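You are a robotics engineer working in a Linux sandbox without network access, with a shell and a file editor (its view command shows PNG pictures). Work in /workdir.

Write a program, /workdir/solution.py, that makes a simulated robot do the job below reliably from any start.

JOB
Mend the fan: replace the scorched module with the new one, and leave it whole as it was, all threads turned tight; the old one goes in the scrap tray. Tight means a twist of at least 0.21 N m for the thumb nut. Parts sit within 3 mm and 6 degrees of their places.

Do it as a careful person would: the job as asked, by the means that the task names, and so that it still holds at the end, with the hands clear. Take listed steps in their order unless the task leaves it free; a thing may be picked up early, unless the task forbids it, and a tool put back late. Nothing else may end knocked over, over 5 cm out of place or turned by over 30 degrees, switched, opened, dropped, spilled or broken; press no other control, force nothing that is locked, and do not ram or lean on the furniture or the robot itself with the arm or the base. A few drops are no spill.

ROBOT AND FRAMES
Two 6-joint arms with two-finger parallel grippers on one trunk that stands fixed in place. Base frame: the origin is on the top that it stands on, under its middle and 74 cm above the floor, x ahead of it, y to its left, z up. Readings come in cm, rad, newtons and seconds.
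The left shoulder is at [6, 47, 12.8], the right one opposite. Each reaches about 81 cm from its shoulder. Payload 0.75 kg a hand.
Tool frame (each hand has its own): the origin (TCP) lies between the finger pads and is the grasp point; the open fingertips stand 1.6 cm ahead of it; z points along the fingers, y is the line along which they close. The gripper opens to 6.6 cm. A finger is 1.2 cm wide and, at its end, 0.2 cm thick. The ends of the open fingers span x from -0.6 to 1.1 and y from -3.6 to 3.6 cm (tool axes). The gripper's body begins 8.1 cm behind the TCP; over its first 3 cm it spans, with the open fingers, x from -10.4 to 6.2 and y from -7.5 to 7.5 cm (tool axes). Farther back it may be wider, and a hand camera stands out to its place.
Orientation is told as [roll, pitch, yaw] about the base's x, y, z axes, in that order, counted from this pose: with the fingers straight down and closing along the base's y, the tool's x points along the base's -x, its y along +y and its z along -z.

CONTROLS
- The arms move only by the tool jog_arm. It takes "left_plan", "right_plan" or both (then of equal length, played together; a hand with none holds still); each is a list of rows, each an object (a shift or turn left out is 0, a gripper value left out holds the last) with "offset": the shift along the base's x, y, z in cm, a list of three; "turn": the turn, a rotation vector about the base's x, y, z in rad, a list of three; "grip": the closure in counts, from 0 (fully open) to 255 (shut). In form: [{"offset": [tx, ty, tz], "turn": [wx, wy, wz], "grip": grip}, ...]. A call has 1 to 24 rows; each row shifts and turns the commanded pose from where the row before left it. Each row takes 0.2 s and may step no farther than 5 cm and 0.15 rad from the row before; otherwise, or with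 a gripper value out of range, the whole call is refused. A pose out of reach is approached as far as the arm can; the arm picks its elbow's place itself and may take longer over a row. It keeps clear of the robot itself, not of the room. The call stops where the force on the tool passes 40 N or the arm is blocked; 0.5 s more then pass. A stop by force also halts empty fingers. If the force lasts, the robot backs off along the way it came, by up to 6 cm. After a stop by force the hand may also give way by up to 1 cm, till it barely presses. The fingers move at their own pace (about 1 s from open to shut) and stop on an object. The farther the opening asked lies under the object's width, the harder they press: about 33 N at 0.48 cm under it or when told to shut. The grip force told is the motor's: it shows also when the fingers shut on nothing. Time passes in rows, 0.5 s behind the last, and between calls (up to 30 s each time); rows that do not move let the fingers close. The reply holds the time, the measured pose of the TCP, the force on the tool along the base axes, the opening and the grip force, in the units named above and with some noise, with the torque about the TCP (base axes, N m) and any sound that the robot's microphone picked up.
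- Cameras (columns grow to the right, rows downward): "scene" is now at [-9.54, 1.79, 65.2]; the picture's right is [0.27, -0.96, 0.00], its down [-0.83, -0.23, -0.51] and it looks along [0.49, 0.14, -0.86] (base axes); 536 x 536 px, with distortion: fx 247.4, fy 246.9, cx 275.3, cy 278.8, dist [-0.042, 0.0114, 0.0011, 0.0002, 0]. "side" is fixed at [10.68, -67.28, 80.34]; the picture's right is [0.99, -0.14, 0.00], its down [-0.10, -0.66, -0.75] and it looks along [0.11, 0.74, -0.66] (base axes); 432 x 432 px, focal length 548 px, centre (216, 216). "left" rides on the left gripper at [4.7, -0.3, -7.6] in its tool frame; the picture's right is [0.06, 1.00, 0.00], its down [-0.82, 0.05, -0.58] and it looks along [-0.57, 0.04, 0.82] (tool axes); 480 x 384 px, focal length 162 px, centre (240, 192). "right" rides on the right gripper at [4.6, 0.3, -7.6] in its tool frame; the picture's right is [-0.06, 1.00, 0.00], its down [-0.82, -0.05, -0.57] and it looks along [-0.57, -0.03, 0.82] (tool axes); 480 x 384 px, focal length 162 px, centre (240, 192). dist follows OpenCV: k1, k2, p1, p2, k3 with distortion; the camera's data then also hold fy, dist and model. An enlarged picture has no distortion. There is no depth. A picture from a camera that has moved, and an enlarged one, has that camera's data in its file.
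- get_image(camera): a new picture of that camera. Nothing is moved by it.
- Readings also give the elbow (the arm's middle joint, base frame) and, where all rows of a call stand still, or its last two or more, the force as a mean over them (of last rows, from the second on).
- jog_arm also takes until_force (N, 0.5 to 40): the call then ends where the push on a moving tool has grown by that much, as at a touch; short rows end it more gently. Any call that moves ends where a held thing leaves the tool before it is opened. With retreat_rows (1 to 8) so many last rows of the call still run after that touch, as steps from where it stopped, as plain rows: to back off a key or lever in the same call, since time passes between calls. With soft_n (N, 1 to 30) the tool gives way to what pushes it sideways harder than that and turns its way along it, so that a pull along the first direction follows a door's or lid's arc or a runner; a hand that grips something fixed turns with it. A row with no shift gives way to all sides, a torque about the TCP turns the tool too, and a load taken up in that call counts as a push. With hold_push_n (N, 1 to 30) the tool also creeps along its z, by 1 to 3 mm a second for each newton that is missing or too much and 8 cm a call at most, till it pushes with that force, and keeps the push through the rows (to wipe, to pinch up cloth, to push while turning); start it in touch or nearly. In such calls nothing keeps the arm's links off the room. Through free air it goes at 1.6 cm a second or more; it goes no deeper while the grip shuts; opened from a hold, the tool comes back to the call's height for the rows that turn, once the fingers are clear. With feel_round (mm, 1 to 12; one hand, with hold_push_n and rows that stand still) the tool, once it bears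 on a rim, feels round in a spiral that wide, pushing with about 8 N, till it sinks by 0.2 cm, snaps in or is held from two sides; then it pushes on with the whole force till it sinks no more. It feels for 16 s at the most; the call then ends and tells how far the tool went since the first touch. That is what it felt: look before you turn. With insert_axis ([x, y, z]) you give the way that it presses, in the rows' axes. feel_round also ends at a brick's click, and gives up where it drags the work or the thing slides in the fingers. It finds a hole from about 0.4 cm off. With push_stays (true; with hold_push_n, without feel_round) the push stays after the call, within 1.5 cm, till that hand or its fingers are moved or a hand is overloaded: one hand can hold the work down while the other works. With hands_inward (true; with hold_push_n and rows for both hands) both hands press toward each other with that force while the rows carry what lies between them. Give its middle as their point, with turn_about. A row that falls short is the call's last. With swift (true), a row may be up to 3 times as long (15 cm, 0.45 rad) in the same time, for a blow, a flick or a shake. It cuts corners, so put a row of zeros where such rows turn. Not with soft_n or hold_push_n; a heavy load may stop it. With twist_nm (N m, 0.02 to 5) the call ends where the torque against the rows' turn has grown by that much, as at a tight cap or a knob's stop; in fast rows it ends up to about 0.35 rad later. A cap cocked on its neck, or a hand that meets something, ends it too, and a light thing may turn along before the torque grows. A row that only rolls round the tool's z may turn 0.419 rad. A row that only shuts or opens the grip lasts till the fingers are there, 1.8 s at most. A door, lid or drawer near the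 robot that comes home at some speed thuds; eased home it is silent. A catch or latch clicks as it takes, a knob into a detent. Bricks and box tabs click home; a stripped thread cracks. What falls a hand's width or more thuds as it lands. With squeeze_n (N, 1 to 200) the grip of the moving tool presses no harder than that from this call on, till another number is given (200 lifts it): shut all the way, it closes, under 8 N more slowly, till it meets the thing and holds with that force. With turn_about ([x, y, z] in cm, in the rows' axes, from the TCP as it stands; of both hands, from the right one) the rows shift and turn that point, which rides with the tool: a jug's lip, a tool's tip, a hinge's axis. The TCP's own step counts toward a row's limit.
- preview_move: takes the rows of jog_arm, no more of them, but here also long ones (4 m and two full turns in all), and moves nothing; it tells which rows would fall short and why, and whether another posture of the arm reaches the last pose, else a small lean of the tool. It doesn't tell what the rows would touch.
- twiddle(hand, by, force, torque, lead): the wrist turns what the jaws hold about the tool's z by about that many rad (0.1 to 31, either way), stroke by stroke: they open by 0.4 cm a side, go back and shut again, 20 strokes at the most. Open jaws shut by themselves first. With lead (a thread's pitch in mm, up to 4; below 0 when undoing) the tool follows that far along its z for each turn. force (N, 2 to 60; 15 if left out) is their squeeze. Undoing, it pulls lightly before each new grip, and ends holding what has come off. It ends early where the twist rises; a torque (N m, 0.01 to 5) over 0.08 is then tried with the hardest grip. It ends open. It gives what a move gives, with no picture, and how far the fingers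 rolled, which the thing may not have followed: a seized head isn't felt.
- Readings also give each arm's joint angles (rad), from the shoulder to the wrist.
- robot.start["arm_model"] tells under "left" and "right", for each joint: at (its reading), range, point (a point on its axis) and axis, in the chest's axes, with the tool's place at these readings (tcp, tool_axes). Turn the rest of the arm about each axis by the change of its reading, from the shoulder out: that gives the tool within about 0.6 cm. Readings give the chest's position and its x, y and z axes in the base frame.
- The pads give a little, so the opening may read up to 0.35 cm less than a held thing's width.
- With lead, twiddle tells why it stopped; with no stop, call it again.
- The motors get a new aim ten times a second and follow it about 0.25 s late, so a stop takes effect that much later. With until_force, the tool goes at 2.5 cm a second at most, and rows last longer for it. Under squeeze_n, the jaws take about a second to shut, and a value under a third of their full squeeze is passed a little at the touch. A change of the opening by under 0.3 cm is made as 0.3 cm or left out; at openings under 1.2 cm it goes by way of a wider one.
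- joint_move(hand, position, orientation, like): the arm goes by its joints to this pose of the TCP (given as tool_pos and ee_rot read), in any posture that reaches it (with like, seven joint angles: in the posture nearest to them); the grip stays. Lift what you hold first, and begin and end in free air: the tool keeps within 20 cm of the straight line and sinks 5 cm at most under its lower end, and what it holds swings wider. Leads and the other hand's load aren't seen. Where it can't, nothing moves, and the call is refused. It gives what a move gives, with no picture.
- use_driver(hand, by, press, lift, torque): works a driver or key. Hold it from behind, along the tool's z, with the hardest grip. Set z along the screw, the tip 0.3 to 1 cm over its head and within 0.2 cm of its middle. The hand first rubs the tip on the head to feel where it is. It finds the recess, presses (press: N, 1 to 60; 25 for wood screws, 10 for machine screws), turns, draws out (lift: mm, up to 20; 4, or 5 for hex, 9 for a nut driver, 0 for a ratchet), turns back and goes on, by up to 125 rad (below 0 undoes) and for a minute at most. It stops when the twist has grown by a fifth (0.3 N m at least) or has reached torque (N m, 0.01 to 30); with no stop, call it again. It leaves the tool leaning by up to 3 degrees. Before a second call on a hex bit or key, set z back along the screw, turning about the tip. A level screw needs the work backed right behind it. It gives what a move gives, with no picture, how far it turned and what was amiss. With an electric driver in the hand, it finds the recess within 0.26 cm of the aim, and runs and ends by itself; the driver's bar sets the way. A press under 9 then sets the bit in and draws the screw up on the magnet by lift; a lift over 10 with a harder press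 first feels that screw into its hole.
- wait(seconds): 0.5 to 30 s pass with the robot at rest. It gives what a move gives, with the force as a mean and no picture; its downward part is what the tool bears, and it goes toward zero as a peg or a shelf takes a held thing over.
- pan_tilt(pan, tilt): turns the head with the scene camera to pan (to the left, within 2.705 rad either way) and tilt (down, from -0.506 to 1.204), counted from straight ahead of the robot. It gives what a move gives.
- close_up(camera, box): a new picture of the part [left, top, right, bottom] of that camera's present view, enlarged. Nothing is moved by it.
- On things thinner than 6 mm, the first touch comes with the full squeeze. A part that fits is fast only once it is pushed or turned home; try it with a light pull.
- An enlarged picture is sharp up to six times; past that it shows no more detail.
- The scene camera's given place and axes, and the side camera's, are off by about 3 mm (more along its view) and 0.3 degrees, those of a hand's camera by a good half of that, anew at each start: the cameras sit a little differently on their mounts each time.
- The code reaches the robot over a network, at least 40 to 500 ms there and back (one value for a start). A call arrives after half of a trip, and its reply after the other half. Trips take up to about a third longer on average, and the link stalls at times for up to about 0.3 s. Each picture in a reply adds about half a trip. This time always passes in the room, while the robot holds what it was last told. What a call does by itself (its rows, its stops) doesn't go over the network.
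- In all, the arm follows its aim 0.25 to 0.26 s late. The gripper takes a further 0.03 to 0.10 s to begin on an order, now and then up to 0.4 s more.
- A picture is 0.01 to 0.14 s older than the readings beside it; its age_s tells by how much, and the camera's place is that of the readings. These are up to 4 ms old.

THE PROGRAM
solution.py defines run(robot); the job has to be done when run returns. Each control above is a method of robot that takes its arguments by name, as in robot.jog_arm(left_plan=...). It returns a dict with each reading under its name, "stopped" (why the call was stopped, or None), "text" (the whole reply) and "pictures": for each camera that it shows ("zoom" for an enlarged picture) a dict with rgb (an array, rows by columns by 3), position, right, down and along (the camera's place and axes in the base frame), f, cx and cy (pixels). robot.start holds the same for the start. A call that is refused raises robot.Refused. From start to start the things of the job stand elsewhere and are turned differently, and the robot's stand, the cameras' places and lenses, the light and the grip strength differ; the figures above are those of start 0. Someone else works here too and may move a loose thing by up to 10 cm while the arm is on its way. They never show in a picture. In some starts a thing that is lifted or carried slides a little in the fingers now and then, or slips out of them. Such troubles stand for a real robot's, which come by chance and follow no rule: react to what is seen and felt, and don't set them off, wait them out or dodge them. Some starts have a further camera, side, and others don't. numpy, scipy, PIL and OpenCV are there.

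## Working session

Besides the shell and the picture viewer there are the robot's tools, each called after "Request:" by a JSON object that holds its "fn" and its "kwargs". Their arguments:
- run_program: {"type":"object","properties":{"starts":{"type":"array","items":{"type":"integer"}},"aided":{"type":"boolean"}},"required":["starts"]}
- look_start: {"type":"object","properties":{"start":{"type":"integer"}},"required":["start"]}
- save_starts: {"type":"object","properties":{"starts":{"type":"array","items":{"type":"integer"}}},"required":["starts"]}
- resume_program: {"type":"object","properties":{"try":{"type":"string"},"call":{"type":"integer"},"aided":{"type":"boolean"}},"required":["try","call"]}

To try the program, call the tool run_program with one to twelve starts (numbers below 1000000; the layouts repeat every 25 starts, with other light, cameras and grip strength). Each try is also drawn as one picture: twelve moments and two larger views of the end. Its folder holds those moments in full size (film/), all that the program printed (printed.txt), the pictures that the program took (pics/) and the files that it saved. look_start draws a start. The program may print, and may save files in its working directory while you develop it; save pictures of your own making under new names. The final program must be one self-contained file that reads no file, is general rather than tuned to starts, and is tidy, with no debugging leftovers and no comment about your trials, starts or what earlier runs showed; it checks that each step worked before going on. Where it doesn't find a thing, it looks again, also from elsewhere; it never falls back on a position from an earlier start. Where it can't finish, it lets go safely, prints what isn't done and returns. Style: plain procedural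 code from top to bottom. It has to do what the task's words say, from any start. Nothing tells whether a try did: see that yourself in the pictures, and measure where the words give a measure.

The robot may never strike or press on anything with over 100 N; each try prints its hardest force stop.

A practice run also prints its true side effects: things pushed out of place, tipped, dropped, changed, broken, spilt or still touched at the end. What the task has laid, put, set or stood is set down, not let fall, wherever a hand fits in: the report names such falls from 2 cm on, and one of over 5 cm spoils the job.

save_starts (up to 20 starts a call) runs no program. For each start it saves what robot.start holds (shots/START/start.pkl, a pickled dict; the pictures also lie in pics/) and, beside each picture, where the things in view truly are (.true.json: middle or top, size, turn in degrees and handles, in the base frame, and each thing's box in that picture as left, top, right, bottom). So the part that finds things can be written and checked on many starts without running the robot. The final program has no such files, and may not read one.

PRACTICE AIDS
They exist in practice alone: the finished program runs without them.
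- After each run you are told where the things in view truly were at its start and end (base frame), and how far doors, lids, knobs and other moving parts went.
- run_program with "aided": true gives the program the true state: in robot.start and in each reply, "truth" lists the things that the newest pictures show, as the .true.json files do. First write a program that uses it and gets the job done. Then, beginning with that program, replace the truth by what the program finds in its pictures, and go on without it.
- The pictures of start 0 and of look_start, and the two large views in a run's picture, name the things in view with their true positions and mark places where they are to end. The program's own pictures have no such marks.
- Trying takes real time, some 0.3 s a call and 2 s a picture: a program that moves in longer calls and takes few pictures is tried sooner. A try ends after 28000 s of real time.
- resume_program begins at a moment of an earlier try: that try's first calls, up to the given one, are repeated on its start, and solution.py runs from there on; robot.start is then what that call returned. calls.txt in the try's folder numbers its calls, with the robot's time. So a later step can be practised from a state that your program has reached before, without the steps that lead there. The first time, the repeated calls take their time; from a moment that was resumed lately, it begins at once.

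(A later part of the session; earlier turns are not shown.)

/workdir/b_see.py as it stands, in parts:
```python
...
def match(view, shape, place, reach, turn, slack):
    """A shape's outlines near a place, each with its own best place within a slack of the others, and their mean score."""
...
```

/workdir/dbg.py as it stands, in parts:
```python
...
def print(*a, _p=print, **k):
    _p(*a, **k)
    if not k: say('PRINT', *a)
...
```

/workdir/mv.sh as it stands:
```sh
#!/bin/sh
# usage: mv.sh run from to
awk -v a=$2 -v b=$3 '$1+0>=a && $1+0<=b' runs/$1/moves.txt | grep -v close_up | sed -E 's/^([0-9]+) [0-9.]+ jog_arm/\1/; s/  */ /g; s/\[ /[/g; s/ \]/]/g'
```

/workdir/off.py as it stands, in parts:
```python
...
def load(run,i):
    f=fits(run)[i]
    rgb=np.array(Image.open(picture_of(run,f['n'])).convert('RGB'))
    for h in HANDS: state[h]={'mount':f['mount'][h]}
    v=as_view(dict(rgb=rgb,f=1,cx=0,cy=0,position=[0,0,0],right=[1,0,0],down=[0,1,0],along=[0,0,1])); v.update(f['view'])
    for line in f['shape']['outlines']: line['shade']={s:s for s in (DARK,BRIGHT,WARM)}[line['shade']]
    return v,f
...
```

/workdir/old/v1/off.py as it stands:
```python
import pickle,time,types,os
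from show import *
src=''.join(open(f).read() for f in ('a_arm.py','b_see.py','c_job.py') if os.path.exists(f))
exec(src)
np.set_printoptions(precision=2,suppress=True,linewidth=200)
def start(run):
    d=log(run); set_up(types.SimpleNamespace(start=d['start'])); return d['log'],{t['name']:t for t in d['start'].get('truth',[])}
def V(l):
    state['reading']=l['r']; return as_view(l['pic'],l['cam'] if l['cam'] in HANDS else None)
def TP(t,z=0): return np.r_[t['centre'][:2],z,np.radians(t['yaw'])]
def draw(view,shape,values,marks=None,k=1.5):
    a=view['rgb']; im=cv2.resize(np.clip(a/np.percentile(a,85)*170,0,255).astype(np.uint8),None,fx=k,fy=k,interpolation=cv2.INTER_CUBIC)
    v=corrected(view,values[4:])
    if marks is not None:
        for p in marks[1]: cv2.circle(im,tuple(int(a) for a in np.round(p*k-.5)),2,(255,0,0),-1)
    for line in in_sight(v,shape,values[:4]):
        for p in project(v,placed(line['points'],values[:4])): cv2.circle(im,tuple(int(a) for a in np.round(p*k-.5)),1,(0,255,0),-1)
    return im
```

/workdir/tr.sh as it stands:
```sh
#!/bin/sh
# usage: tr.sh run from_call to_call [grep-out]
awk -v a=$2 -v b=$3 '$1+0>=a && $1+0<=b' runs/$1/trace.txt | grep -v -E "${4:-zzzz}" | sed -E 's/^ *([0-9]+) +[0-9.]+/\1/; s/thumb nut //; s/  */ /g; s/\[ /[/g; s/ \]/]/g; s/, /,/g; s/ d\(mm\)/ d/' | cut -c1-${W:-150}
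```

Request:
{"fn": "run_program", "kwargs": {"starts": [28]}}

```text
start 28: the program ran to its end; ended at 30 s after 101 calls; force stops 0; side effects: none; picture: runs/025_start28/film.png
truly, at the start (base frame, cm): stove fan foot middle [10.1, 20.5, 6.1], turned -145.0 degrees; new module middle [5.9, 7.3, 1.7], turned -119.0 degrees; stove fan head middle [9.1, 21.9, 9.0], turned -145.0 degrees; thumb nut middle [10.1, 20.5, 12.0], turned -145.0 degrees; scrap top [23.2, 34.3, 0.4], turned -117.0 degrees; left curio cabinet left door middle [50.7, -62.7, 26.0], turned to 0.0 degrees (shut 0.0, open 100.0); scrap tray middle [23.2, 34.3, 1.1], turned -117.0 degrees; green swivel arm middle [49.1, 42.1, 1.2], turned -45.0 degrees; model car middle [55.5, -52.7, 9.0], turned 120.0 degrees; blue swivel arm middle [55.5, 48.4, 1.2], turned -45.0 degrees; left cabinet third shelf left car rear wheel middle [58.4, -57.6, 7.4], turned to 0.0 degrees (shut 0.0, open 360.0); stove fan leaflet middle [28.7, -0.3, 13.3], turned -132.0 degrees; tower knob middle [48.7, 61.0, 1.2], turned -135.0 degrees
truly, at the end (base frame, cm): stove fan foot middle [10.1, 20.5, 6.1], turned -145.0 degrees; new module middle [5.9, 7.3, 1.7], turned -119.0 degrees; stove fan head middle [9.1, 21.9, 9.0], turned -145.0 degrees; thumb nut middle [10.1, 20.5, 12.0], turned -145.0 degrees; scrap top [23.2, 34.3, 0.4], turned -117.0 degrees; module rest middle [5.9, 7.3, 0.7], turned -119.0 degrees; stove fan leaflet middle [28.7, -0.3, 13.3], turned -132.0 degrees; scrap tray middle [23.2, 34.3, 1.1], turned -117.0 degrees; left curio cabinet left door middle [50.7, -62.7, 26.0], turned to 0.0 degrees (shut 0.0, open 100.0); model car middle [55.5, -52.7, 9.0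], turned 120.0 degrees; left cabinet third shelf left car rear wheel middle [58.4, -57.6, 7.4], turned to 0.0 degrees (shut 0.0, open 360.0)
truly, parts that move: left curio cabinet left door turns from 0 (shut) to 100 (open) degrees: 0 at the start, 0 to 0 on the way, 0 at the end; left cabinet third shelf left car rear wheel turns from 0 (shut) to 360 (open) degrees: 0 at the start, 0 to 0 on the way, 0 at the end
6.2 rail ['9.5', '7.5', '6.0', '5.0', '4.0', '2.5', 'ok']
6.2 rail2 ['9.5', '7.5', '6.0', '5.0', '3.5', '3.0', 'ok']
6.2 cam ['4.0', '3.0', '2.5', 'ok', 'ok', 'ok', 'ok']
6.2 rail+20 ['9.0', '8.0', '6.5', '5.0', '4.5', '3.0', 'ok']
6.2 rail-20 ['10.0', '8.0', '6.5', '5.0', '4.0', '3.0', '2.5']
6.2 rail lean5 ['7.0', '7.0', '5.5', '4.5', '2.5', 'ok', 'ok']
6.2 rail lean10 ['6.5', '6.5', '5.5', '4.0', 'ok', 'ok', 'ok']
5.0 rail ['9.5', '7.5', '4.5', '3.5', '3.5', '2.5', 'ok']
5.0 rail2 ['9.5', '7.5', '5.0', '3.5', '3.5', '3.0', 'ok']
5.0 cam ['4.0', '3.0', '2.5', 'ok', 'ok', 'ok', 'ok']
5.0 rail+20 ['7.5', '6.0', '5.0', '4.0', '3.0', '2.5', 'ok']
5.0 rail-20 ['10.0', '8.0', '5.5', '4.0', '3.0', '2.5', 'ok']
5.0 rail lean5 ['7.0', '5.5', '4.0', '2.5', 'ok', 'ok', 'ok']
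5.0 rail lean10 ['6.5', '5.0', '3.5', 'ok', 'ok', 'ok', 'ok']
```

```bash
cd /workdir && for s in 7 16 36 49 44 0; do grep END runs/020_start$s/trace.txt | cut -c1-250; done; python - <<'E'
import json,glob
for f in glob.glob('shots/0/**/*.true.json',recursive=True)[:1]+glob.glob('shots/0/**/*scene*.true.json',recursive=True):
    d=json.load(open(f)); d=d if isinstance(d,list) else d.get('things',d)
    for t in d:
        if 'module' in t['name'] or 'fan' in t['name'] or 'nut' in t['name']: print(t)
E
ls v start0/pics
```

```text
 976 1248.8  END foot=[22.9, 7.3, 6.1]/-166.0 head=[22.5, 8.9, 9.0]/-167.0 nut=[22.9, 7.3, 12.0]/-108.0 new=[22.9, 7.3, 6.5]/-77.0 sco=[25.9, 35.4, 0.7]/134.0
 761 1135.0  END foot=[10.6, 24.5, 6.1]/-165.0 head=[10.2, 26.2, 9.0]/-166.0 nut=[10.6, 24.5, 12.0]/-14.0 new=[10.6, 24.5, 6.5]/105.0 sco=[33.1, 25.7, 0.7]/-72.0
 773  887.6  END foot=[11.0, 28.6, 6.1]/175.0 head=[11.1, 30.3, 9.0]/174.0 nut=[11.0, 28.6, 12.0]/-51.0 new=[11.0, 28.6, 6.5]/-95.0 sco=[29.9, 17.3, 0.7]/79.0
 814 1112.0  END foot=[22.0, 2.9, 6.1]/-171.0 head=[21.8, 4.6, 9.0]/-171.0 nut=[22.0, 2.9, 12.0]/-34.0 new=[22.1, 2.8, 6.5]/-81.0 sco=[27.6, 26.0, 0.7]/120.0
 979 1130.8  END foot=[21.1, 4.8, 6.1]/-167.0 head=[20.6, 6.5, 9.0]/-167.0 nut=[21.1, 4.8, 12.0]/-39.0 new=[21.1, 4.8, 6.5]/103.0 sco=[12.7, 30.1, 0.7]/-67.0
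 997 1261.5  END foot=[30.5, 18.2, 6.1]/-103.0 head=[28.8, 18.5, 9.0]/-103.0 nut=[29.5, 18.8, 12.4]/55.0 new=[30.5, 18.1, 6.5]/167.0 sco=[14.5, 26.7, 0.7]/-55.0
{'name': 'stove fan foot', 'centre': [30.6, 17.6, 6.1], 'size': [12.4, 8.4, 12.2], 'yaw': -104.0, 'tilt': 0, 'foot_top_z': [0.0, 12.2], 'box': [232, 207, 273, 250]}
{'name': 'new module', 'centre': [13.4, 6.2, 1.7], 'size': [4.4, 4.4, 0.6], 'yaw': -118.0, 'tilt': 0, 'foot_top_z': [1.4, 2.0], 'box': [163, 260, 192, 283]}
{'name': 'stove fan head', 'centre': [28.9, 18.0, 9.0], 'size': [15.2, 7.9, 4.5], 'yaw': -104.0, 'tilt': 0, 'foot_top_z': [6.8, 11.3], 'box': [225, 169, 266, 221]}
{'name': 'thumb nut', 'centre': [30.6, 17.6, 12.0], 'size': [3.0, 3.0, 1.6], 'yaw': -104.0, 'tilt': 0, 'foot_top_z': [11.2, 12.8], 'box': [248, 178, 263, 191]}
{'name': 'stove fan leaflet', 'centre': [36.7, -8.6, 13.3], 'size': [42.0, 19.3, 26.5], 'yaw': -134.0, 'tilt': 0, 'foot_top_z': [0.0, 26.5], 'box': [229, 159, 421, 432]}
{'name': 'stove fan foot', 'centre': [30.6, 17.6, 6.1], 'size': [12.4, 8.4, 12.2], 'yaw': -104.0, 'tilt': 0, 'foot_top_z': [0.0, 12.2], 'box': [239, 251, 283, 282]}
{'name': 'new module', 'centre': [13.4, 6.2, 1.7], 'size': [4.4, 4.4, 0.6], 'yaw': -118.0, 'tilt': 0, 'foot_top_z': [1.4, 2.0], 'box': [271, 312, 294, 335]}
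{'name': 'stove fan head', 'centre': [28.9, 18.0, 9.0], 'size': [15.2, 7.9, 4.5], 'yaw': -104.0, 'tilt': 0, 'foot_top_z': [6.8, 11.3], 'box': [227, 234, 274, 271]}
{'name': 'thumb nut', 'centre': [30.6, 17.6, 12.0], 'size': [3.0, 3.0, 1.6], 'yaw': -104.0, 'tilt': 0, 'foot_top_z': [11.2, 12.8], 'box': [253, 235, 264, 247]}
{'name': 'stove fan leaflet', 'centre': [36.7, -8.6, 13.3], 'size': [42.0, 19.3, 26.5], 'yaw': -134.0, 'tilt': 0, 'foot_top_z': [0.0, 26.5], 'box': [286, 149, 470, 341]}
start0/pics:
000_left.json
000_left.png
000_right.json
000_right.png
000_scene.json
000_scene.png
000_side.json
000_side.png

v:
a.png
b.png
m.png
m1.png
t2.pkl
```

```bash
cd /workdir && cut -c1-150 runs/020_start0/printed.txt | head -20; grep -E "PRINT|STOP" runs/020_start0/trace.txt | awk '{print $1}' | tr '\n' ' '; echo; n=$(grep -E "does not lie" runs/020_start0/trace.txt | head -1 | awk '{print $1}'); W=190 ./tr.sh 020_start0 $((n-35)) $((n+16)); ./mv.sh 020_start0 $((n-20)) $((n))
```

```text
Trouble: stopped in row 1 (left hand): the force on the tool passed its limit at 57 N (the readings are from after the stop); the commanded pose is no
Trouble: the thumb nut does not lie where it was put
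Trouble: the scorched module does not lie where it was put
Trouble: the thumb nut does not sit on the stud
Trouble: the left arm cannot reach [ 25.9 -37.   15. ]
Trouble: the left arm cannot reach [ 25.9 -37.   15. ]
Trouble: the left arm cannot reach [ 27.6 -38.6  15. ]
Trouble: the left arm cannot reach [ 26. -37.  15.]
Trouble: the left arm cannot reach [48.4  4.8 15. ]
Not done: put the thumb nut back; tighten the thumb nut; stand the fan in its place; check the mended fan
224 224 276 429 636 707 770 841 904 988 988 
246 < lift side [-0.1 0.1] tcp [29.05 35.33 18.56] F [1.3 -1.2 -5.9] Tz 0.0
251 < free_spot [29.51 35.95 0. -0.44]
251 > set_down
256 fit#16 1 at [0.1 -0. -1.72] d [-0.42 -0.09 3.98] dyaw -0.0 tilt [0. 0.84] sc 1.00 sh 0.78
256 fit#17 1 at [0.53 0.01 -2.22] d [3.81 0.05 5.] dyaw 0.0 tilt [0. 0.46] sc 1.00 sh 0.83
261 < lower left 0.02 side [-0.19 0.89] tcp [29.01 36.25 3.24] F [-0.6 0.3 3.6] Tz 0.01
270 < lower left 0.88 side [-0.29 -0.21] tcp [29. 36.14 1.6] F [-2.9 -0.6 13.8] Tz -0.08
275 < lift side [0.01 0.39] tcp [29.03 36.2 5.73] F [1.8 0. -6.4] Tz 0.07
276 fit#18 1 at [29.06 36.32 -0.04] d [-4.46 3.71 5.82] dyaw 0.0 tilt [0. 0.] sc 1.00 sh 1.00
276 < lies_at False
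276 PRINT Trouble: the does not lie where it was put
276 > recover
257 1 d [-0.52 0.21 -1.12] p [29.03 36.2 5.53] q6 0.028 F [0. -0.8 3.7] Tz -0.06 w 2.96
258 1 d [0. -0.07 -0.59] p [28.97 36.2 4.93] q6 0.031 F [0.9 1.2 4.] Tz 0.07 w 2.96
259 1 d [0.07 -0.01 -0.6] p [29.1 36.2 4.28] q6 0.035 F [0.4 -0.4 3.5] Tz -0.03 w 2.96
260 1 d [-0.07 -0.07 -0.59] p [29. 36.14 3.64] q6 0.035 F [0.6 1.3 2.5] Tz 0.07 w 2.96
261 1 d [0.09 0.14 -0.42] p [29.01 36.25 3.24] q6 0.042 F [-0.6 0.3 3.6] Tz 0.01 w 2.96
262 1 d [-0.02 -0.18 -0.25] p [28.96 36.11 2.94] q6 0.044 F [0.7 -0.7 3.2] Tz -0.06 w 2.96
263 1 d [0.12 0.13 -0.25] p [29.12 36.18 2.66] q6 0.026 F [0.3 -1.2 3.5] Tz -0.03 w 2.96
264 1 d [-0.13 -0.1 -0.25] p [29.02 36.15 2.44] q6 0.04 F [-0.7 -0.1 3.1] Tz -0.08 w 2.96
265 1 d [0. -0.03 -0.25] p [29.02 36.08 2.12] q6 0.049 F [1.2 0.2 3.5] Tz 0.08 w 2.96
266 1 d [0.07 0.2 -0.25] p [29.05 36.21 1.88] q6 0.037 F [0.4 -1.1 3.6] Tz 0.08 w 2.96
267 1 d [-0.07 -0.17 -0.25] p [29.02 36.16 1.63] q6 0.038 F [1.1 -0.5 4.8] Tz 0.09 w 2.96
268 1 d [0.01 -0. -0.25] p [29.01 36.14 1.6] q6 0.042 F [-2.2 0.1 19.5] Tz -0.07 w 2.96
269 1 d [0.06 0.1 -0.25] p [29. 36.13 1.59] q6 0.04 F [-7.5 4.1 34.6] Tz -0.09 w 2.96
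270 1 d [0. 0. 0.46] p [29. 36.14 1.6] q6 0.04 F [-2.9 -0.6 13.8] Tz -0.08 w 2.96
271 1 d [0 0 0] p [29.31 36.77 1.6] q6 0.03 F [1.7 6. 13.] Tz -0.1 w 4.47
272 1 d [0.08 -1.07 2.02] p [28.78 35.45 2.86] q6 0.059 F [0.1 0.7 -7.3] Tz -0.05 w 4.55
273 1 d [0.31 0.96 1.21] p [28.99 36.21 3.99] q6 0.042 F [1.1 -0.6 -7.3] Tz 0.09 w 4.55
274 1 d [-0.07 -0.11 1.21] p [28.98 36.17 5.27] q6 0.023 F [0. -1.5 -5.6] Tz -0.05 w 4.55
275 1 d [0.03 0. 0.46] p [29.03 36.2 5.73] q6 0.035 F [1.8 0. -6.4] Tz 0.07 w 4.55
```

```bash
cd /workdir && n=$(grep -E "does not sit" runs/020_start0/trace.txt | head -1 | awk '{print $1}'); W=190 ./tr.sh 020_start0 $((n-100)) $((n+30)); ./mv.sh 020_start0 $((n-22)) $((n))
```

```text
539 fit#43 2 at [0.48 18.78 0.4] d [-1.33 -0.09 -0.01] dyaw 0.1 tilt [0.08 -0.1] sc 0.97 sh 0.98
541 < grasp fan head w 5.34 tcp [0.48 18.73 4.45] F [1.2 6.7 -0.6] Tz 0.02 foot=[30.4,18.0,6.1]/-103.0 nut=[28.7,36.1,0.8]/75.0
544 < lift side [0.06 -0.21] tcp [0.49 18.76 5.83] F [0.4 -0.2 -8.8] Tz 0.02
544 < take foot=[30.4,18.0,6.1]/-103.0 head=[-1.7,19.5,3.7]/-100.0 nut=[28.7,36.1,0.8]/75.0 new=[30.5,18.0,6.5]/167.0 sco=[14.5,26.7,0.7]/-55.0
544 > put_on_stud
548 fit#44 2 at [-0.06 0.02 -3.97] d [-0.58 0.23 0.9] dyaw -0.0 tilt [0. -0.22] sc 0.95 sh 1.00
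549 fit#45 2 at [30.84 18.21 0.16] d [1.13 2.29 0.48] dyaw 0.3 tilt [-0. -0.] sc 1.00 sh 1.00
556 fit#46 2 at [-0.06 0.02 -3.97] d [-0.03 0. 0.01] dyaw 0.1 tilt [0. -0.23] sc 0.95 sh 1.00
557 fit#47 2 at [30.83 18.2 0.18] d [-0.18 -0.12 0.25] dyaw 0.3 tilt [-0. 0.] sc 1.00 sh 1.00
567 < lower left 0.09 side [0.1 0.67] tcp [30.89 18.23 15.64] F [7.6 -9.1 -1.2] Tz -0.07
576 < lower left -0.02 side [-0.6 -0.13] tcp [30.82 18.15 12.53] F [-0.7 -0.2 2.2] Tz 0.0
586 < lower left 0.85 side [0.4 -0.23] tcp [30.92 18.14 11.] F [-2.6 3.7 4.4] Tz 0.01
590 < lift side [0.1 0.2] tcp [30.93 18.16 13.57] F [1.2 -1.4 -6.4] Tz -0.05
591 fit#48 2 at [30.97 18.22 6.96] d [1.48 0.24 -0.21] dyaw 0.0 tilt [0.01 -0.] sc 0.96 sh 0.90
591 < lies_at True
591 < put_on_stud foot=[30.5,18.2,6.1]/-103.0 head=[28.8,18.5,9.0]/-103.0 nut=[28.7,36.1,0.8]/75.0 new=[30.5,18.1,6.5]/167.0 sco=[14.5,26.7,0.7]/-55.0
591 > take thumb nut
597 fit#49 1 at [29.03 36.57 -0.04] d [1.58 4.31 -0.38] dyaw 0.0 tilt [0.03 0.02] sc 1.00 sh 1.00
600 fit#50 1 at [29. 36.25 -0.01] d [-0.29 -3.26 0.33] dyaw 0.0 tilt [0.01 0.] sc 1.00 sh 1.00
603 fit#51 1 at [29.02 36.17 0.] d [0.17 -0.75 0.08] dyaw 0.0 tilt [0. 0.02] sc 1.00 sh 0.97
605 < grasp w 2.96 tcp [29.1 36.13 2.26] F [3.3 -1.1 -0.4] Tz 0.05 foot=[30.5,18.2,6.1]/-103.0 nut=[28.7,36.1,0.8]/76.0
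608 < lift side [0.49 0.3] tcp [29.07 36.2 3.6] F [0.7 -1.1 -7.5] Tz 0.02
608 < take foot=[30.5,18.2,6.1]/-103.0 head=[28.8,18.5,9.0]/-103.0 nut=[28.6,36.0,2.2]/75.0 new=[30.5,18.1,6.5]/167.0 sco=[14.5,26.7,0.7]/-55.0
608 > put_on_stud
612 fit#52 1 at [-0.07 -0. -2.22] d [-0.68 -0.02 -0.56] dyaw 0.0 tilt [0. -0.04] sc 1.00 sh 0.90
613 fit#53 3 at [30.93 18.27 0.21] d [1.02 0.74 0.28] dyaw -0.2 tilt [-0.01 -0.01] sc 0.76 sh 0.79
615 fit#54 1 at [-0.08 0. -2.22] d [-0.08 0.03 0.06] dyaw 0.0 tilt [0. -0.02] sc 1.00 sh 0.80
615 fit#55 1 at [0.36 0.01 -2.76] d [4.28 0.08 0.66] dyaw 0.0 tilt [0. -0.53] sc 1.00 sh 0.83
616 fit#56 3 at [30.9 18.24 0.15] d [-0.23 -0.35 -0.65] dyaw -0.1 tilt [-0.01 0.] sc 0.82 sh 0.82
627 < lower left -0.05 side [0.28 0.92] tcp [30.58 18.41 14.72] F [5.6 -6.4 -0.2] Tz 0.0
627 < lower left -1.65 side [0.28 0.92] tcp [30.58 18.41 14.72] F [5.6 -6.4 -0.2] Tz 0.0
631 < lower left 0.61 side [-1.02 0.92] tcp [30.45 18.41 14.58] F [-2.5 4. 1.9] Tz 0.02
635 < lift side [-0.4 -0.8] tcp [30.35 18.4 16.98] F [1.5 -0.1 -4.3] Tz -0.04
636 fit#57 1 at [29.64 18.97 12.] d [-12.69 7.32 -0.17] dyaw -0.1 tilt [-0. 0.] sc 0.96 sh 0.56
636 < lies_at False
636 PRINT Trouble: the does not sit on the stud
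636 > recover
639 < lift side [-0.2 -0.9] tcp [30.33 18.31 18.44] F [0. -1.4 -4.7] Tz 0.0
642 fit#58 1 at [29.73 19.15 12.2] d [-11.75 9.06 1.8] dyaw 0.5 tilt [0. 0.] sc 0.33 sh 0.72
642 < lies_at False
647 search scene [30.45 18.41] 13.0
647 guess [38.25 22.66 0. 0.] foot=[30.5,18.2,6.1]/-103.0 head=[28.8,18.5,9.0]/-103.0 nut=[29.5,18.8,12.4]/55.0 new=[30.5,18.1,6.5]/167.0 sco=[14.5,26.7,0.7]/-55.0
647 < recover foot=[30.5,18.2,6.1]/-103.0 head=[28.8,18.5,9.0]/-103.0 nut=[29.5,18.8,12.4]/55.0 new=[30.5,18.1,6.5]/167.0 sco=[14.5,26.7,0.7]/-55.0
647 > take thumb nut
653 fit#59 1 at [38.34 22.56 -0.03] d [0.92 -1.02 -0.3] dyaw -0.0 tilt [0. -0.] sc -0.01 sh 0.14
658 search scene [38.25 22.66] 13.0
658 guess [38.25 22.66 0. 0.17] foot=[30.5,18.2,6.1]/-103.0 head=[28.8,18.5,9.0]/-103.0 nut=[29.5,18.8,12.4]/55.0 new=[30.5,18.1,6.5]/167.0 sco=[14.5,26.7,0.7]/-55.0
663 fit#60 1 at [36.69 19.7 -0.05] d [-15.55 -29.58 -0.55] dyaw 0.0 tilt [-0. -0.01] sc 0.12 sh 0.14
663 guess [32.25 22.56 0. -0.11] foot=[30.5,18.2,6.1]/-103.0 head=[28.8,18.5,9.0]/-103.0 nut=[29.5,18.8,12.4]/55.0 new=[30.5,18.1,6.5]/167.0 sco=[14.5,26.7,0.7]/-55.0
614 2 d [0.34 0.02 -1.98] p [30.95 18.26 15.28] q6 0.654 F [0.7 -1.7 3.8] Tz 0.05 w 2.96
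617 1 d [-0.66 0.15 1.15] p [30.49 18.35 15.55] q6 0.663 F [5.5 -7.5 -0.8] Tz -0.02 w 2.96
618 1 d [0.28 -0.3 0.58] p [30.54 18.27 15.81] q6 0.677 F [1.3 -0.3 -6.2] Tz -0.04 w 2.96
619 1 d [-0.06 0.24 -0.54] p [30.62 18.34 15.65] q6 0.66 F [7.5 -9.1 1.3] Tz 0.02 w 2.96
620 1 d [0.01 -0.22 0.48] p [30.57 18.39 15.69] q6 0.663 F [1.7 -1.4 -5.9] Tz -0.04 w 2.96
621 1 d [-0.02 -0.07 0.02] p [30.56 18.27 15.83] q6 0.665 F [-0.2 0.3 -5.5] Tz -0.01 w 2.96
622 1 d [-0.15 0.22 -0.55] p [30.51 18.37 15.74] q6 0.675 F [6.7 -7. 1.3] Tz 0.0 w 2.96
623 1 d [0.02 -0.16 -0.81] p [30.51 18.22 15.51] q6 0.661 F [1.2 -1.4 3.5] Tz 0.0 w 2.96
624 1 d [-0.01 0.25 -0.2] p [30.39 18.37 15.24] q6 0.668 F [1. -1.5 2.7] Tz 0.01 w 2.96
625 1 d [0.23 -0.14 -0.26] p [30.5 18.26 15.12] q6 0.67 F [0.8 1.3 4.5] Tz 0.03 w 2.96
626 1 d [0.05 0.05 -0.2] p [30.6 18.26 14.93] q6 0.67 F [0.4 0. 4.1] Tz 0.07 w 2.96
627 1 d [-0.09 0.1 0.58] p [30.58 18.41 14.72] q6 0.667 F [5.6 -6.4 -0.2] Tz 0.0 w 2.96
628 1 d [-0.1 -0.17 -0.2] p [30.64 18.32 14.61] q6 0.667 F [5.4 -7.2 1.6] Tz 0.0 w 2.96
629 1 d [0.01 -0. -0.9] p [30.57 18.25 14.56] q6 0.674 F [0.1 -0.1 8.6] Tz 0.02 w 2.96
630 1 d [-0.11 0.19 -0.2] p [30.57 18.24 14.57] q6 0.672 F [-1.8 2.7 5.3] Tz 0.06 w 2.96
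631 1 d [0. 0. 0.36] p [30.45 18.41 14.58] q6 0.665 F [-2.5 4. 1.9] Tz 0.02 w 2.96
632 1 d [0 0 0] p [30.39 18.48 14.43] q6 0.663 F [-3.4 2.6 -0.3] Tz -0.01 w 4.55
633 1 d [0.13 -0.22 2.05] p [30.46 18.31 15.39] q6 0.672 F [0.8 -2.9 -4.2] Tz -0.03 w 4.55
634 1 d [-0.1 0.21 0.89] p [30.45 18.61 16.38] q6 0.663 F [0.6 -1.1 -5.5] Tz -0.02 w 4.55
635 1 d [-0.23 -0.23 0.65] p [30.35 18.4 16.98] q6 0.66 F [1.5 -0.1 -4.3] Tz -0.04 w 4.55
```

```bash
cd /workdir && W=190 ./tr.sh 020_start0 200 250;  ./mv.sh 020_start0 214 232; python off.py 020_0 52 54 55 17
```

```text
201 < lift side [-0.4 0.6] tcp [30.91 17.88 15.37] F [2.4 -3.9 -4.1] Tz -0.03
202 fit#14 3 at [31. 17.96 0.05] d [-0.11 0.7 -0.86] dyaw -0.1 tilt [0. 0.04] sc 1.00 sh 0.89
202 < unscrew foot=[30.6,17.8,6.1]/-104.0 head=[28.9,18.2,9.0]/-104.0 nut=[30.5,17.9,13.9]/-153.0 new=[13.4,6.2,1.7]/-118.0 sco=[30.6,17.8,6.5]/-104.0
202 > set_down
208 fit#15 1 at [0.14 0. -2.12] d [1.45 0.04 -0.22] dyaw 0.0 tilt [0. 0.11] sc 1.00 sh 0.89
213 < lower left -0.03 side [-1.17 0.9] tcp [28.8 35.53 3.09] F [1.1 -0.2 3.2] Tz 0.01
224 STOP jog_arm stopped in row 1 (left hand): the force on the tool passed its limit at 57 N (the readings are from after the stop); the commanded pose is now the mea
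224 PRINT Trouble: stopped in row 1 (left hand): the force on the tool passed its limit at 57 N (the readings are from after the stop); the commanded pose is now the measured one
224 > recover
246 < lift side [-0.1 0.1] tcp [29.05 35.33 18.56] F [1.3 -1.2 -5.9] Tz 0.0
214 1 d [0.65 -0.29 0.08] p [29.02 35.43 2.86] q6 0.04 F [-5.7 3.8 1.4] Tz 0.03 w 2.96
215 1 d [-0.63 0.19 -0.58] p [28.89 35.37 2.65] q6 0.037 F [0.8 0.6 2.5] Tz 0.03 w 2.96
216 1 d [0.09 0.15 -0.25] p [28.98 35.48 2.37] q6 0.038 F [0.6 -0.1 3.3] Tz 0.05 w 2.96
217 1 d [-0.11 -0.12 -0.26] p [28.89 35.46 2.2] q6 0.047 F [1.7 1.3 7.7] Tz 0.0 w 2.96
218 1 d [0.03 -0.02 -0.25] p [28.89 35.45 2.16] q6 0.049 F [-1.2 2.2 20.5] Tz 0.16 w 2.96
219 1 d [0.53 -0.29 0.06] p [28.97 35.41 2.06] q6 0.045 F [-11. 8. 19.1] Tz 0.19 w 2.96
220 1 d [-0.5 0.39 -0.56] p [29.01 35.38 1.89] q6 0.037 F [-6.8 3.9 23.2] Tz 0.05 w 2.96
221 1 d [-0.08 0.06 -0.25] p [29.05 35.38 1.71] q6 0.037 F [-5.2 1.8 23.4] Tz 0.15 w 2.96
222 1 d [-0.13 0.06 -0.25] p [29.06 35.32 1.6] q6 0.04 F [-3.6 0.8 26.8] Tz 0.17 w 2.96
223 1 d [-0.14 0.12 -0.25] p [29.06 35.31 1.59] q6 0.044 F [-5.2 3.5 37.8] Tz 0.11 w 2.96
224 1 d [-0.11 0.2 -0.25] p [29.06 35.32 1.61] q6 0.04 F [-3.4 1.9 0.7] Tz -0.06 w 2.96
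225 1 d [0.45 -0.34 1.64] p [29.22 35.25 2.62] q6 0.028 F [1.5 -0.5 -8.1] Tz 0.02 w 2.96
226 1 d [-0.21 0.05 0.81] p [28.95 35.34 3.44] q6 0.033 F [0.9 -0.5 -7.4] Tz 0.07 w 2.96
227 1 d [0.07 0. 0.81] p [29.04 35.25 4.14] q6 0.033 F [1.9 0. -8.] Tz 0.03 w 2.96
228 1 d [-0.04 0.06 0.8] p [29.01 35.27 5.03] q6 0.031 F [0. -0.4 -6.4] Tz -0.03 w 2.96
229 1 d [0.01 0.07 0.81] p [29.07 35.33 5.84] q6 0.03 F [0.7 -0.9 -6.7] Tz -0.05 w 2.96
230 1 d [-0.11 -0.11 0.81] p [29.01 35.22 6.7] q6 0.028 F [1. 1.1 -7.4] Tz 0.03 w 2.96
231 1 d [0.08 0.24 0.81] p [29.04 35.31 7.51] q6 0.019 F [0.9 -1.3 -6.8] Tz 0.03 w 2.96
232 1 d [-0.02 0.03 0.81] p [29.09 35.36 8.35] q6 0.017 F [1.7 -1. -6.8] Tz -0.02 w 2.96
```

View /workdir/v/m.png

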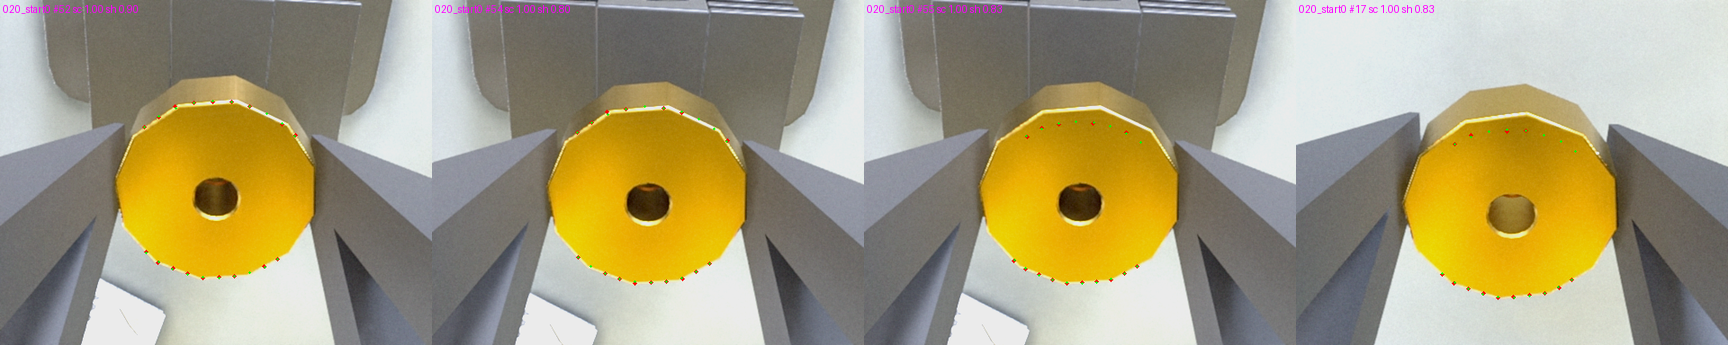

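```bash
cd /workdir && python - <<'E'
import re,glob,numpy as np
for run in sorted(glob.glob('runs/020_*')):
    R=[]
    for l in open(run+'/moves.txt'):
        m=re.match(r'(\d+) [\d.]+ jog_arm (\d+) d \[(.*?)\] p \[(.*?)\] q6 \S+ F \[(.*?)\]',l)
        if m: R.append((int(m[1]),int(m[2]),*[np.array(m[i].split(),float) for i in (3,4,5)]))
    F=[(b[4][2],b[0],b[3][2]) for a,b in zip(R,R[1:]) if -0.7<b[3][2]-a[3][2]<-0.17 and b[1]<=2 and np.linalg.norm(b[3][:2]-a[3][:2])<.4]
    f=np.array([x[0] for x in F])
    print(run,len(f),np.percentile(f,[5,50,90,97]).round(1),sorted(F)[-5:])
E
W=200 ./tr.sh 020_start16 640 770 'fit#|lift' | grep -E "step|tighten|turn_nut|bear" | tail -32
```

```text
runs/020_start0 110 [-1.7  2.7  4.2  5.2] [(np.float64(4.8), 420, np.float64(2.22)), (np.float64(5.4), 508, np.float64(9.29)), (np.float64(5.5), 414, np.float64(4.26)), (np.float64(23.2), 220, np.float64(1.89)), (np.float64(23.4), 221, np.float64(1.71))]
runs/020_start16 153 [-3.8  2.8  4.5  5.1] [(np.float64(5.2), 39, np.float64(16.88)), (np.float64(5.2), 261, np.float64(10.83)), (np.float64(5.4), 433, np.float64(8.05)), (np.float64(8.8), 235, np.float64(1.98)), (np.float64(11.1), 356, np.float64(2.09))]
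runs/020_start28 48 [-1.9  3.3  4.7  5.3] [(np.float64(4.8), 318, np.float64(2.58)), (np.float64(4.9), 169, np.float64(13.85)), (np.float64(5.0), 67, np.float64(13.34)), (np.float64(5.5), 320, np.float64(2.06)), (np.float64(8.9), 205, np.float64(2.02))]
runs/020_start36 162 [-3.7  2.7  4.2  4.7] [(np.float64(4.7), 442, np.float64(8.42)), (np.float64(4.8), 488, np.float64(15.93)), (np.float64(4.9), 359, np.float64(4.32)), (np.float64(5.7), 366, np.float64(1.95)), (np.float64(5.8), 234, np.float64(2.27))]
runs/020_start4 158 [-2.1  1.   3.7  4.4] [(np.float64(4.5), 507, np.float64(13.7)), (np.float64(4.5), 1408, np.float64(13.09)), (np.float64(4.7), 712, np.float64(13.2)), (np.float64(4.8), 27, np.float64(17.35)), (np.float64(4.8), 1744, np.float64(13.22))]
runs/020_start44 175 [-2.1  2.9  4.6  5.3] [(np.float64(5.5), 521, np.float64(3.14)), (np.float64(5.6), 424, np.float64(2.6)), (np.float64(7.3), 375, np.float64(1.66)), (np.float64(11.8), 336, np.float64(2.11)), (np.float64(12.0), 426, np.float64(2.1))]
runs/020_start49 133 [-1.4  2.2  3.9  4.4] [(np.float64(4.4), 357, np.float64(5.18)), (np.float64(4.5), 22, np.float64(19.86)), (np.float64(5.2), 522, np.float64(15.96)), (np.float64(6.1), 365, np.float64(1.94)), (np.float64(6.6), 304, np.float64(4.16))]
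runs/020_start7 105 [-0.7  2.4  4.4  4.8] [(np.float64(4.7), 429, np.float64(10.6)), (np.float64(4.8), 439, np.float64(7.92)), (np.float64(5.1), 426, np.float64(11.92)), (np.float64(5.2), 222, np.float64(2.16)), (np.float64(5.6), 760, np.float64(14.02))]
640 < turn_nut False q6 -2.76 seat 11.53 tcp [9.64 23.85 13.47] F [-0.8 -1.8 4.1] Tz 0.01
657 < bear_down 10.0 tcp [9.64 23.96 13.6] F [-0.9 1.7 14.5] Tz -0.03
661 < turn_nut False q6 -2.74 seat 11.44 tcp [9.56 24. 13.46] F [-1.1 1.3 0.6] Tz 0.06
680 < bear_down 19.4 tcp [9.55 24.01 13.94] F [-0.3 1.2 12.8] Tz -0.04
684 < turn_nut False q6 -2.75 seat 11.35 tcp [9.51 24.02 13.83] F [0. -3.8 -0.2] Tz -0.02
702 < bear_down 18.1 tcp [9.51 24.07 13.78] F [0.3 1.6 10.7] Tz -0.03
706 < turn_nut False q6 -2.75 seat 11.27 tcp [9.44 24.11 13.68] F [1.3 -4. -2.1] Tz 0.1
721 < bear_down 14.6 tcp [9.43 24.06 13.32] F [-0.5 1.8 14.2] Tz -0.02
722 < turn_nut True q6 2.54 seat 11.27 tcp [9.42 24.07 13.24] F [1.8 -2.4 2.5] Tz -0.18
723 > tighten thumb nut
740 < bear_down 16.6 tcp [9.34 24.13 13.36] F [1.3 0. 15.] Tz -0.03
741 step -0.035 q6 0.227 Tz 0.13 Fz 17.4 z 13.36 foot=[10.6,24.5,6.1]/-164.0 nut=[10.6,24.5,12.0]/-3.0
742 step -0.035 q6 0.194 Tz 0.16 Fz 16.7 z 13.36 foot=[10.6,24.5,6.1]/-164.0 nut=[10.6,24.5,12.0]/-5.0
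743 step -0.035 q6 0.165 Tz 0.22 Fz 15.5 z 13.36 foot=[10.6,24.5,6.1]/-164.0 nut=[10.6,24.5,12.0]/-6.0
744 step -0.035 q6 0.132 Tz 0.22 Fz 15.9 z 13.36 foot=[10.6,24.5,6.1]/-164.0 nut=[10.6,24.5,12.0]/-8.0
745 step -0.035 q6 0.104 Tz 0.26 Fz 15.6 z 13.35 foot=[10.6,24.5,6.1]/-164.0 nut=[10.6,24.5,12.0]/-10.0
746 step -0.035 q6 0.071 Tz 0.25 Fz 16.0 z 13.36 foot=[10.6,24.5,6.1]/-164.0 nut=[10.6,24.5,12.0]/-12.0
747 step -0.035 q6 0.039 Tz 0.35 Fz 15.5 z 13.36 foot=[10.6,24.5,6.1]/-164.0 nut=[10.6,24.5,12.0]/-13.0
749 < tighten True foot=[10.6,24.5,6.1]/-165.0 nut=[10.6,24.5,12.0]/-14.0
```

```bash
cd /workdir && for s in 7 36 49 44; do echo == $s; W=200 ./tr.sh 020_start$s 600 1000 'fit#|lift' | grep -E "step -0.035|tighten|turn_nut True" | sed -E 's/step -0.035 //; s/=\[[^]]*\]//g' | awk '{printf "%s | ", $0} END {print ""}' | sed -E 's/q6 [-0-9.]+ //g; s/ z [0-9.]+//g; s/foot\///g; s/nut\///g; s/\| [0-9]+ Tz/|/g'; done
```

```text
== 7
940 < turn_nut True seat 11.27 tcp [22.62 7.25 13.51] F [-0.3 3.3 -0.8] Tz -0.17 | 941 > tighten thumb nut | 0.21 Fz 15.8 -165.0 -100.0 | 0.22 Fz 18.1 -165.0 -101.0 | 0.29 Fz 18.0 -165.0 -103.0 | 0.3 Fz 18.4 -165.0 -105.0 | 0.35 Fz 22.3 -165.0 -107.0 | 965 < tighten True -166.0 -108.0 | 
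== 36
739 < turn_nut True seat 11.27 tcp [11.13 28.3 13.2] F [1.3 -0.4 0.1] Tz -0.22 | 740 > tighten thumb nut | 0.28 Fz 15.8 175.0 -48.0 | 0.3 Fz 16.2 175.0 -49.0 | 0.37 Fz 14.1 175.0 -50.0 | 758 < tighten True 175.0 -51.0 | 
== 49
770 < turn_nut True seat 11.27 tcp [22.69 2.44 13.16] F [-1.3 5.6 -0.3] Tz -0.2 | 771 > tighten thumb nut | 0.08 Fz 20.9 -169.0 -25.0 | 0.11 Fz 19.7 -169.0 -25.0 | 0.14 Fz 15.2 -169.0 -25.0 | 0.22 Fz 19.9 -169.0 -25.0 | 0.27 Fz 15.4 -169.0 -27.0 | 0.27 Fz 19.0 -169.0 -28.0 | 0.25 Fz 14.0 -169.0 -29.0 | 0.3 Fz 15.1 -169.0 -31.0 | 0.37 Fz 17.8 -169.0 -32.0 | 800 < tighten True -171.0 -34.0 | 
== 44
939 < turn_nut True seat 11.26 tcp [20.99 4.62 13.59] F [-0.2 2.3 0.1] Tz -0.18 | 940 > tighten thumb nut | 0.07 Fz 15.4 -165.0 -28.0 | 0.11 Fz 14.9 -165.0 -28.0 | 0.2 Fz 13.6 -165.0 -28.0 | 0.22 Fz 12.4 -165.0 -29.0 | 0.19 Fz 12.0 -165.0 -30.0 | 0.26 Fz 12.9 -166.0 -31.0 | 0.28 Fz 13.4 -166.0 -33.0 | 0.29 Fz 13.9 -166.0 -34.0 | 0.31 Fz 13.6 -166.0 -36.0 | 0.39 Fz 12.9 -166.0 -37.0 | 965 < tighten True -167.0 -39.0 | 
```

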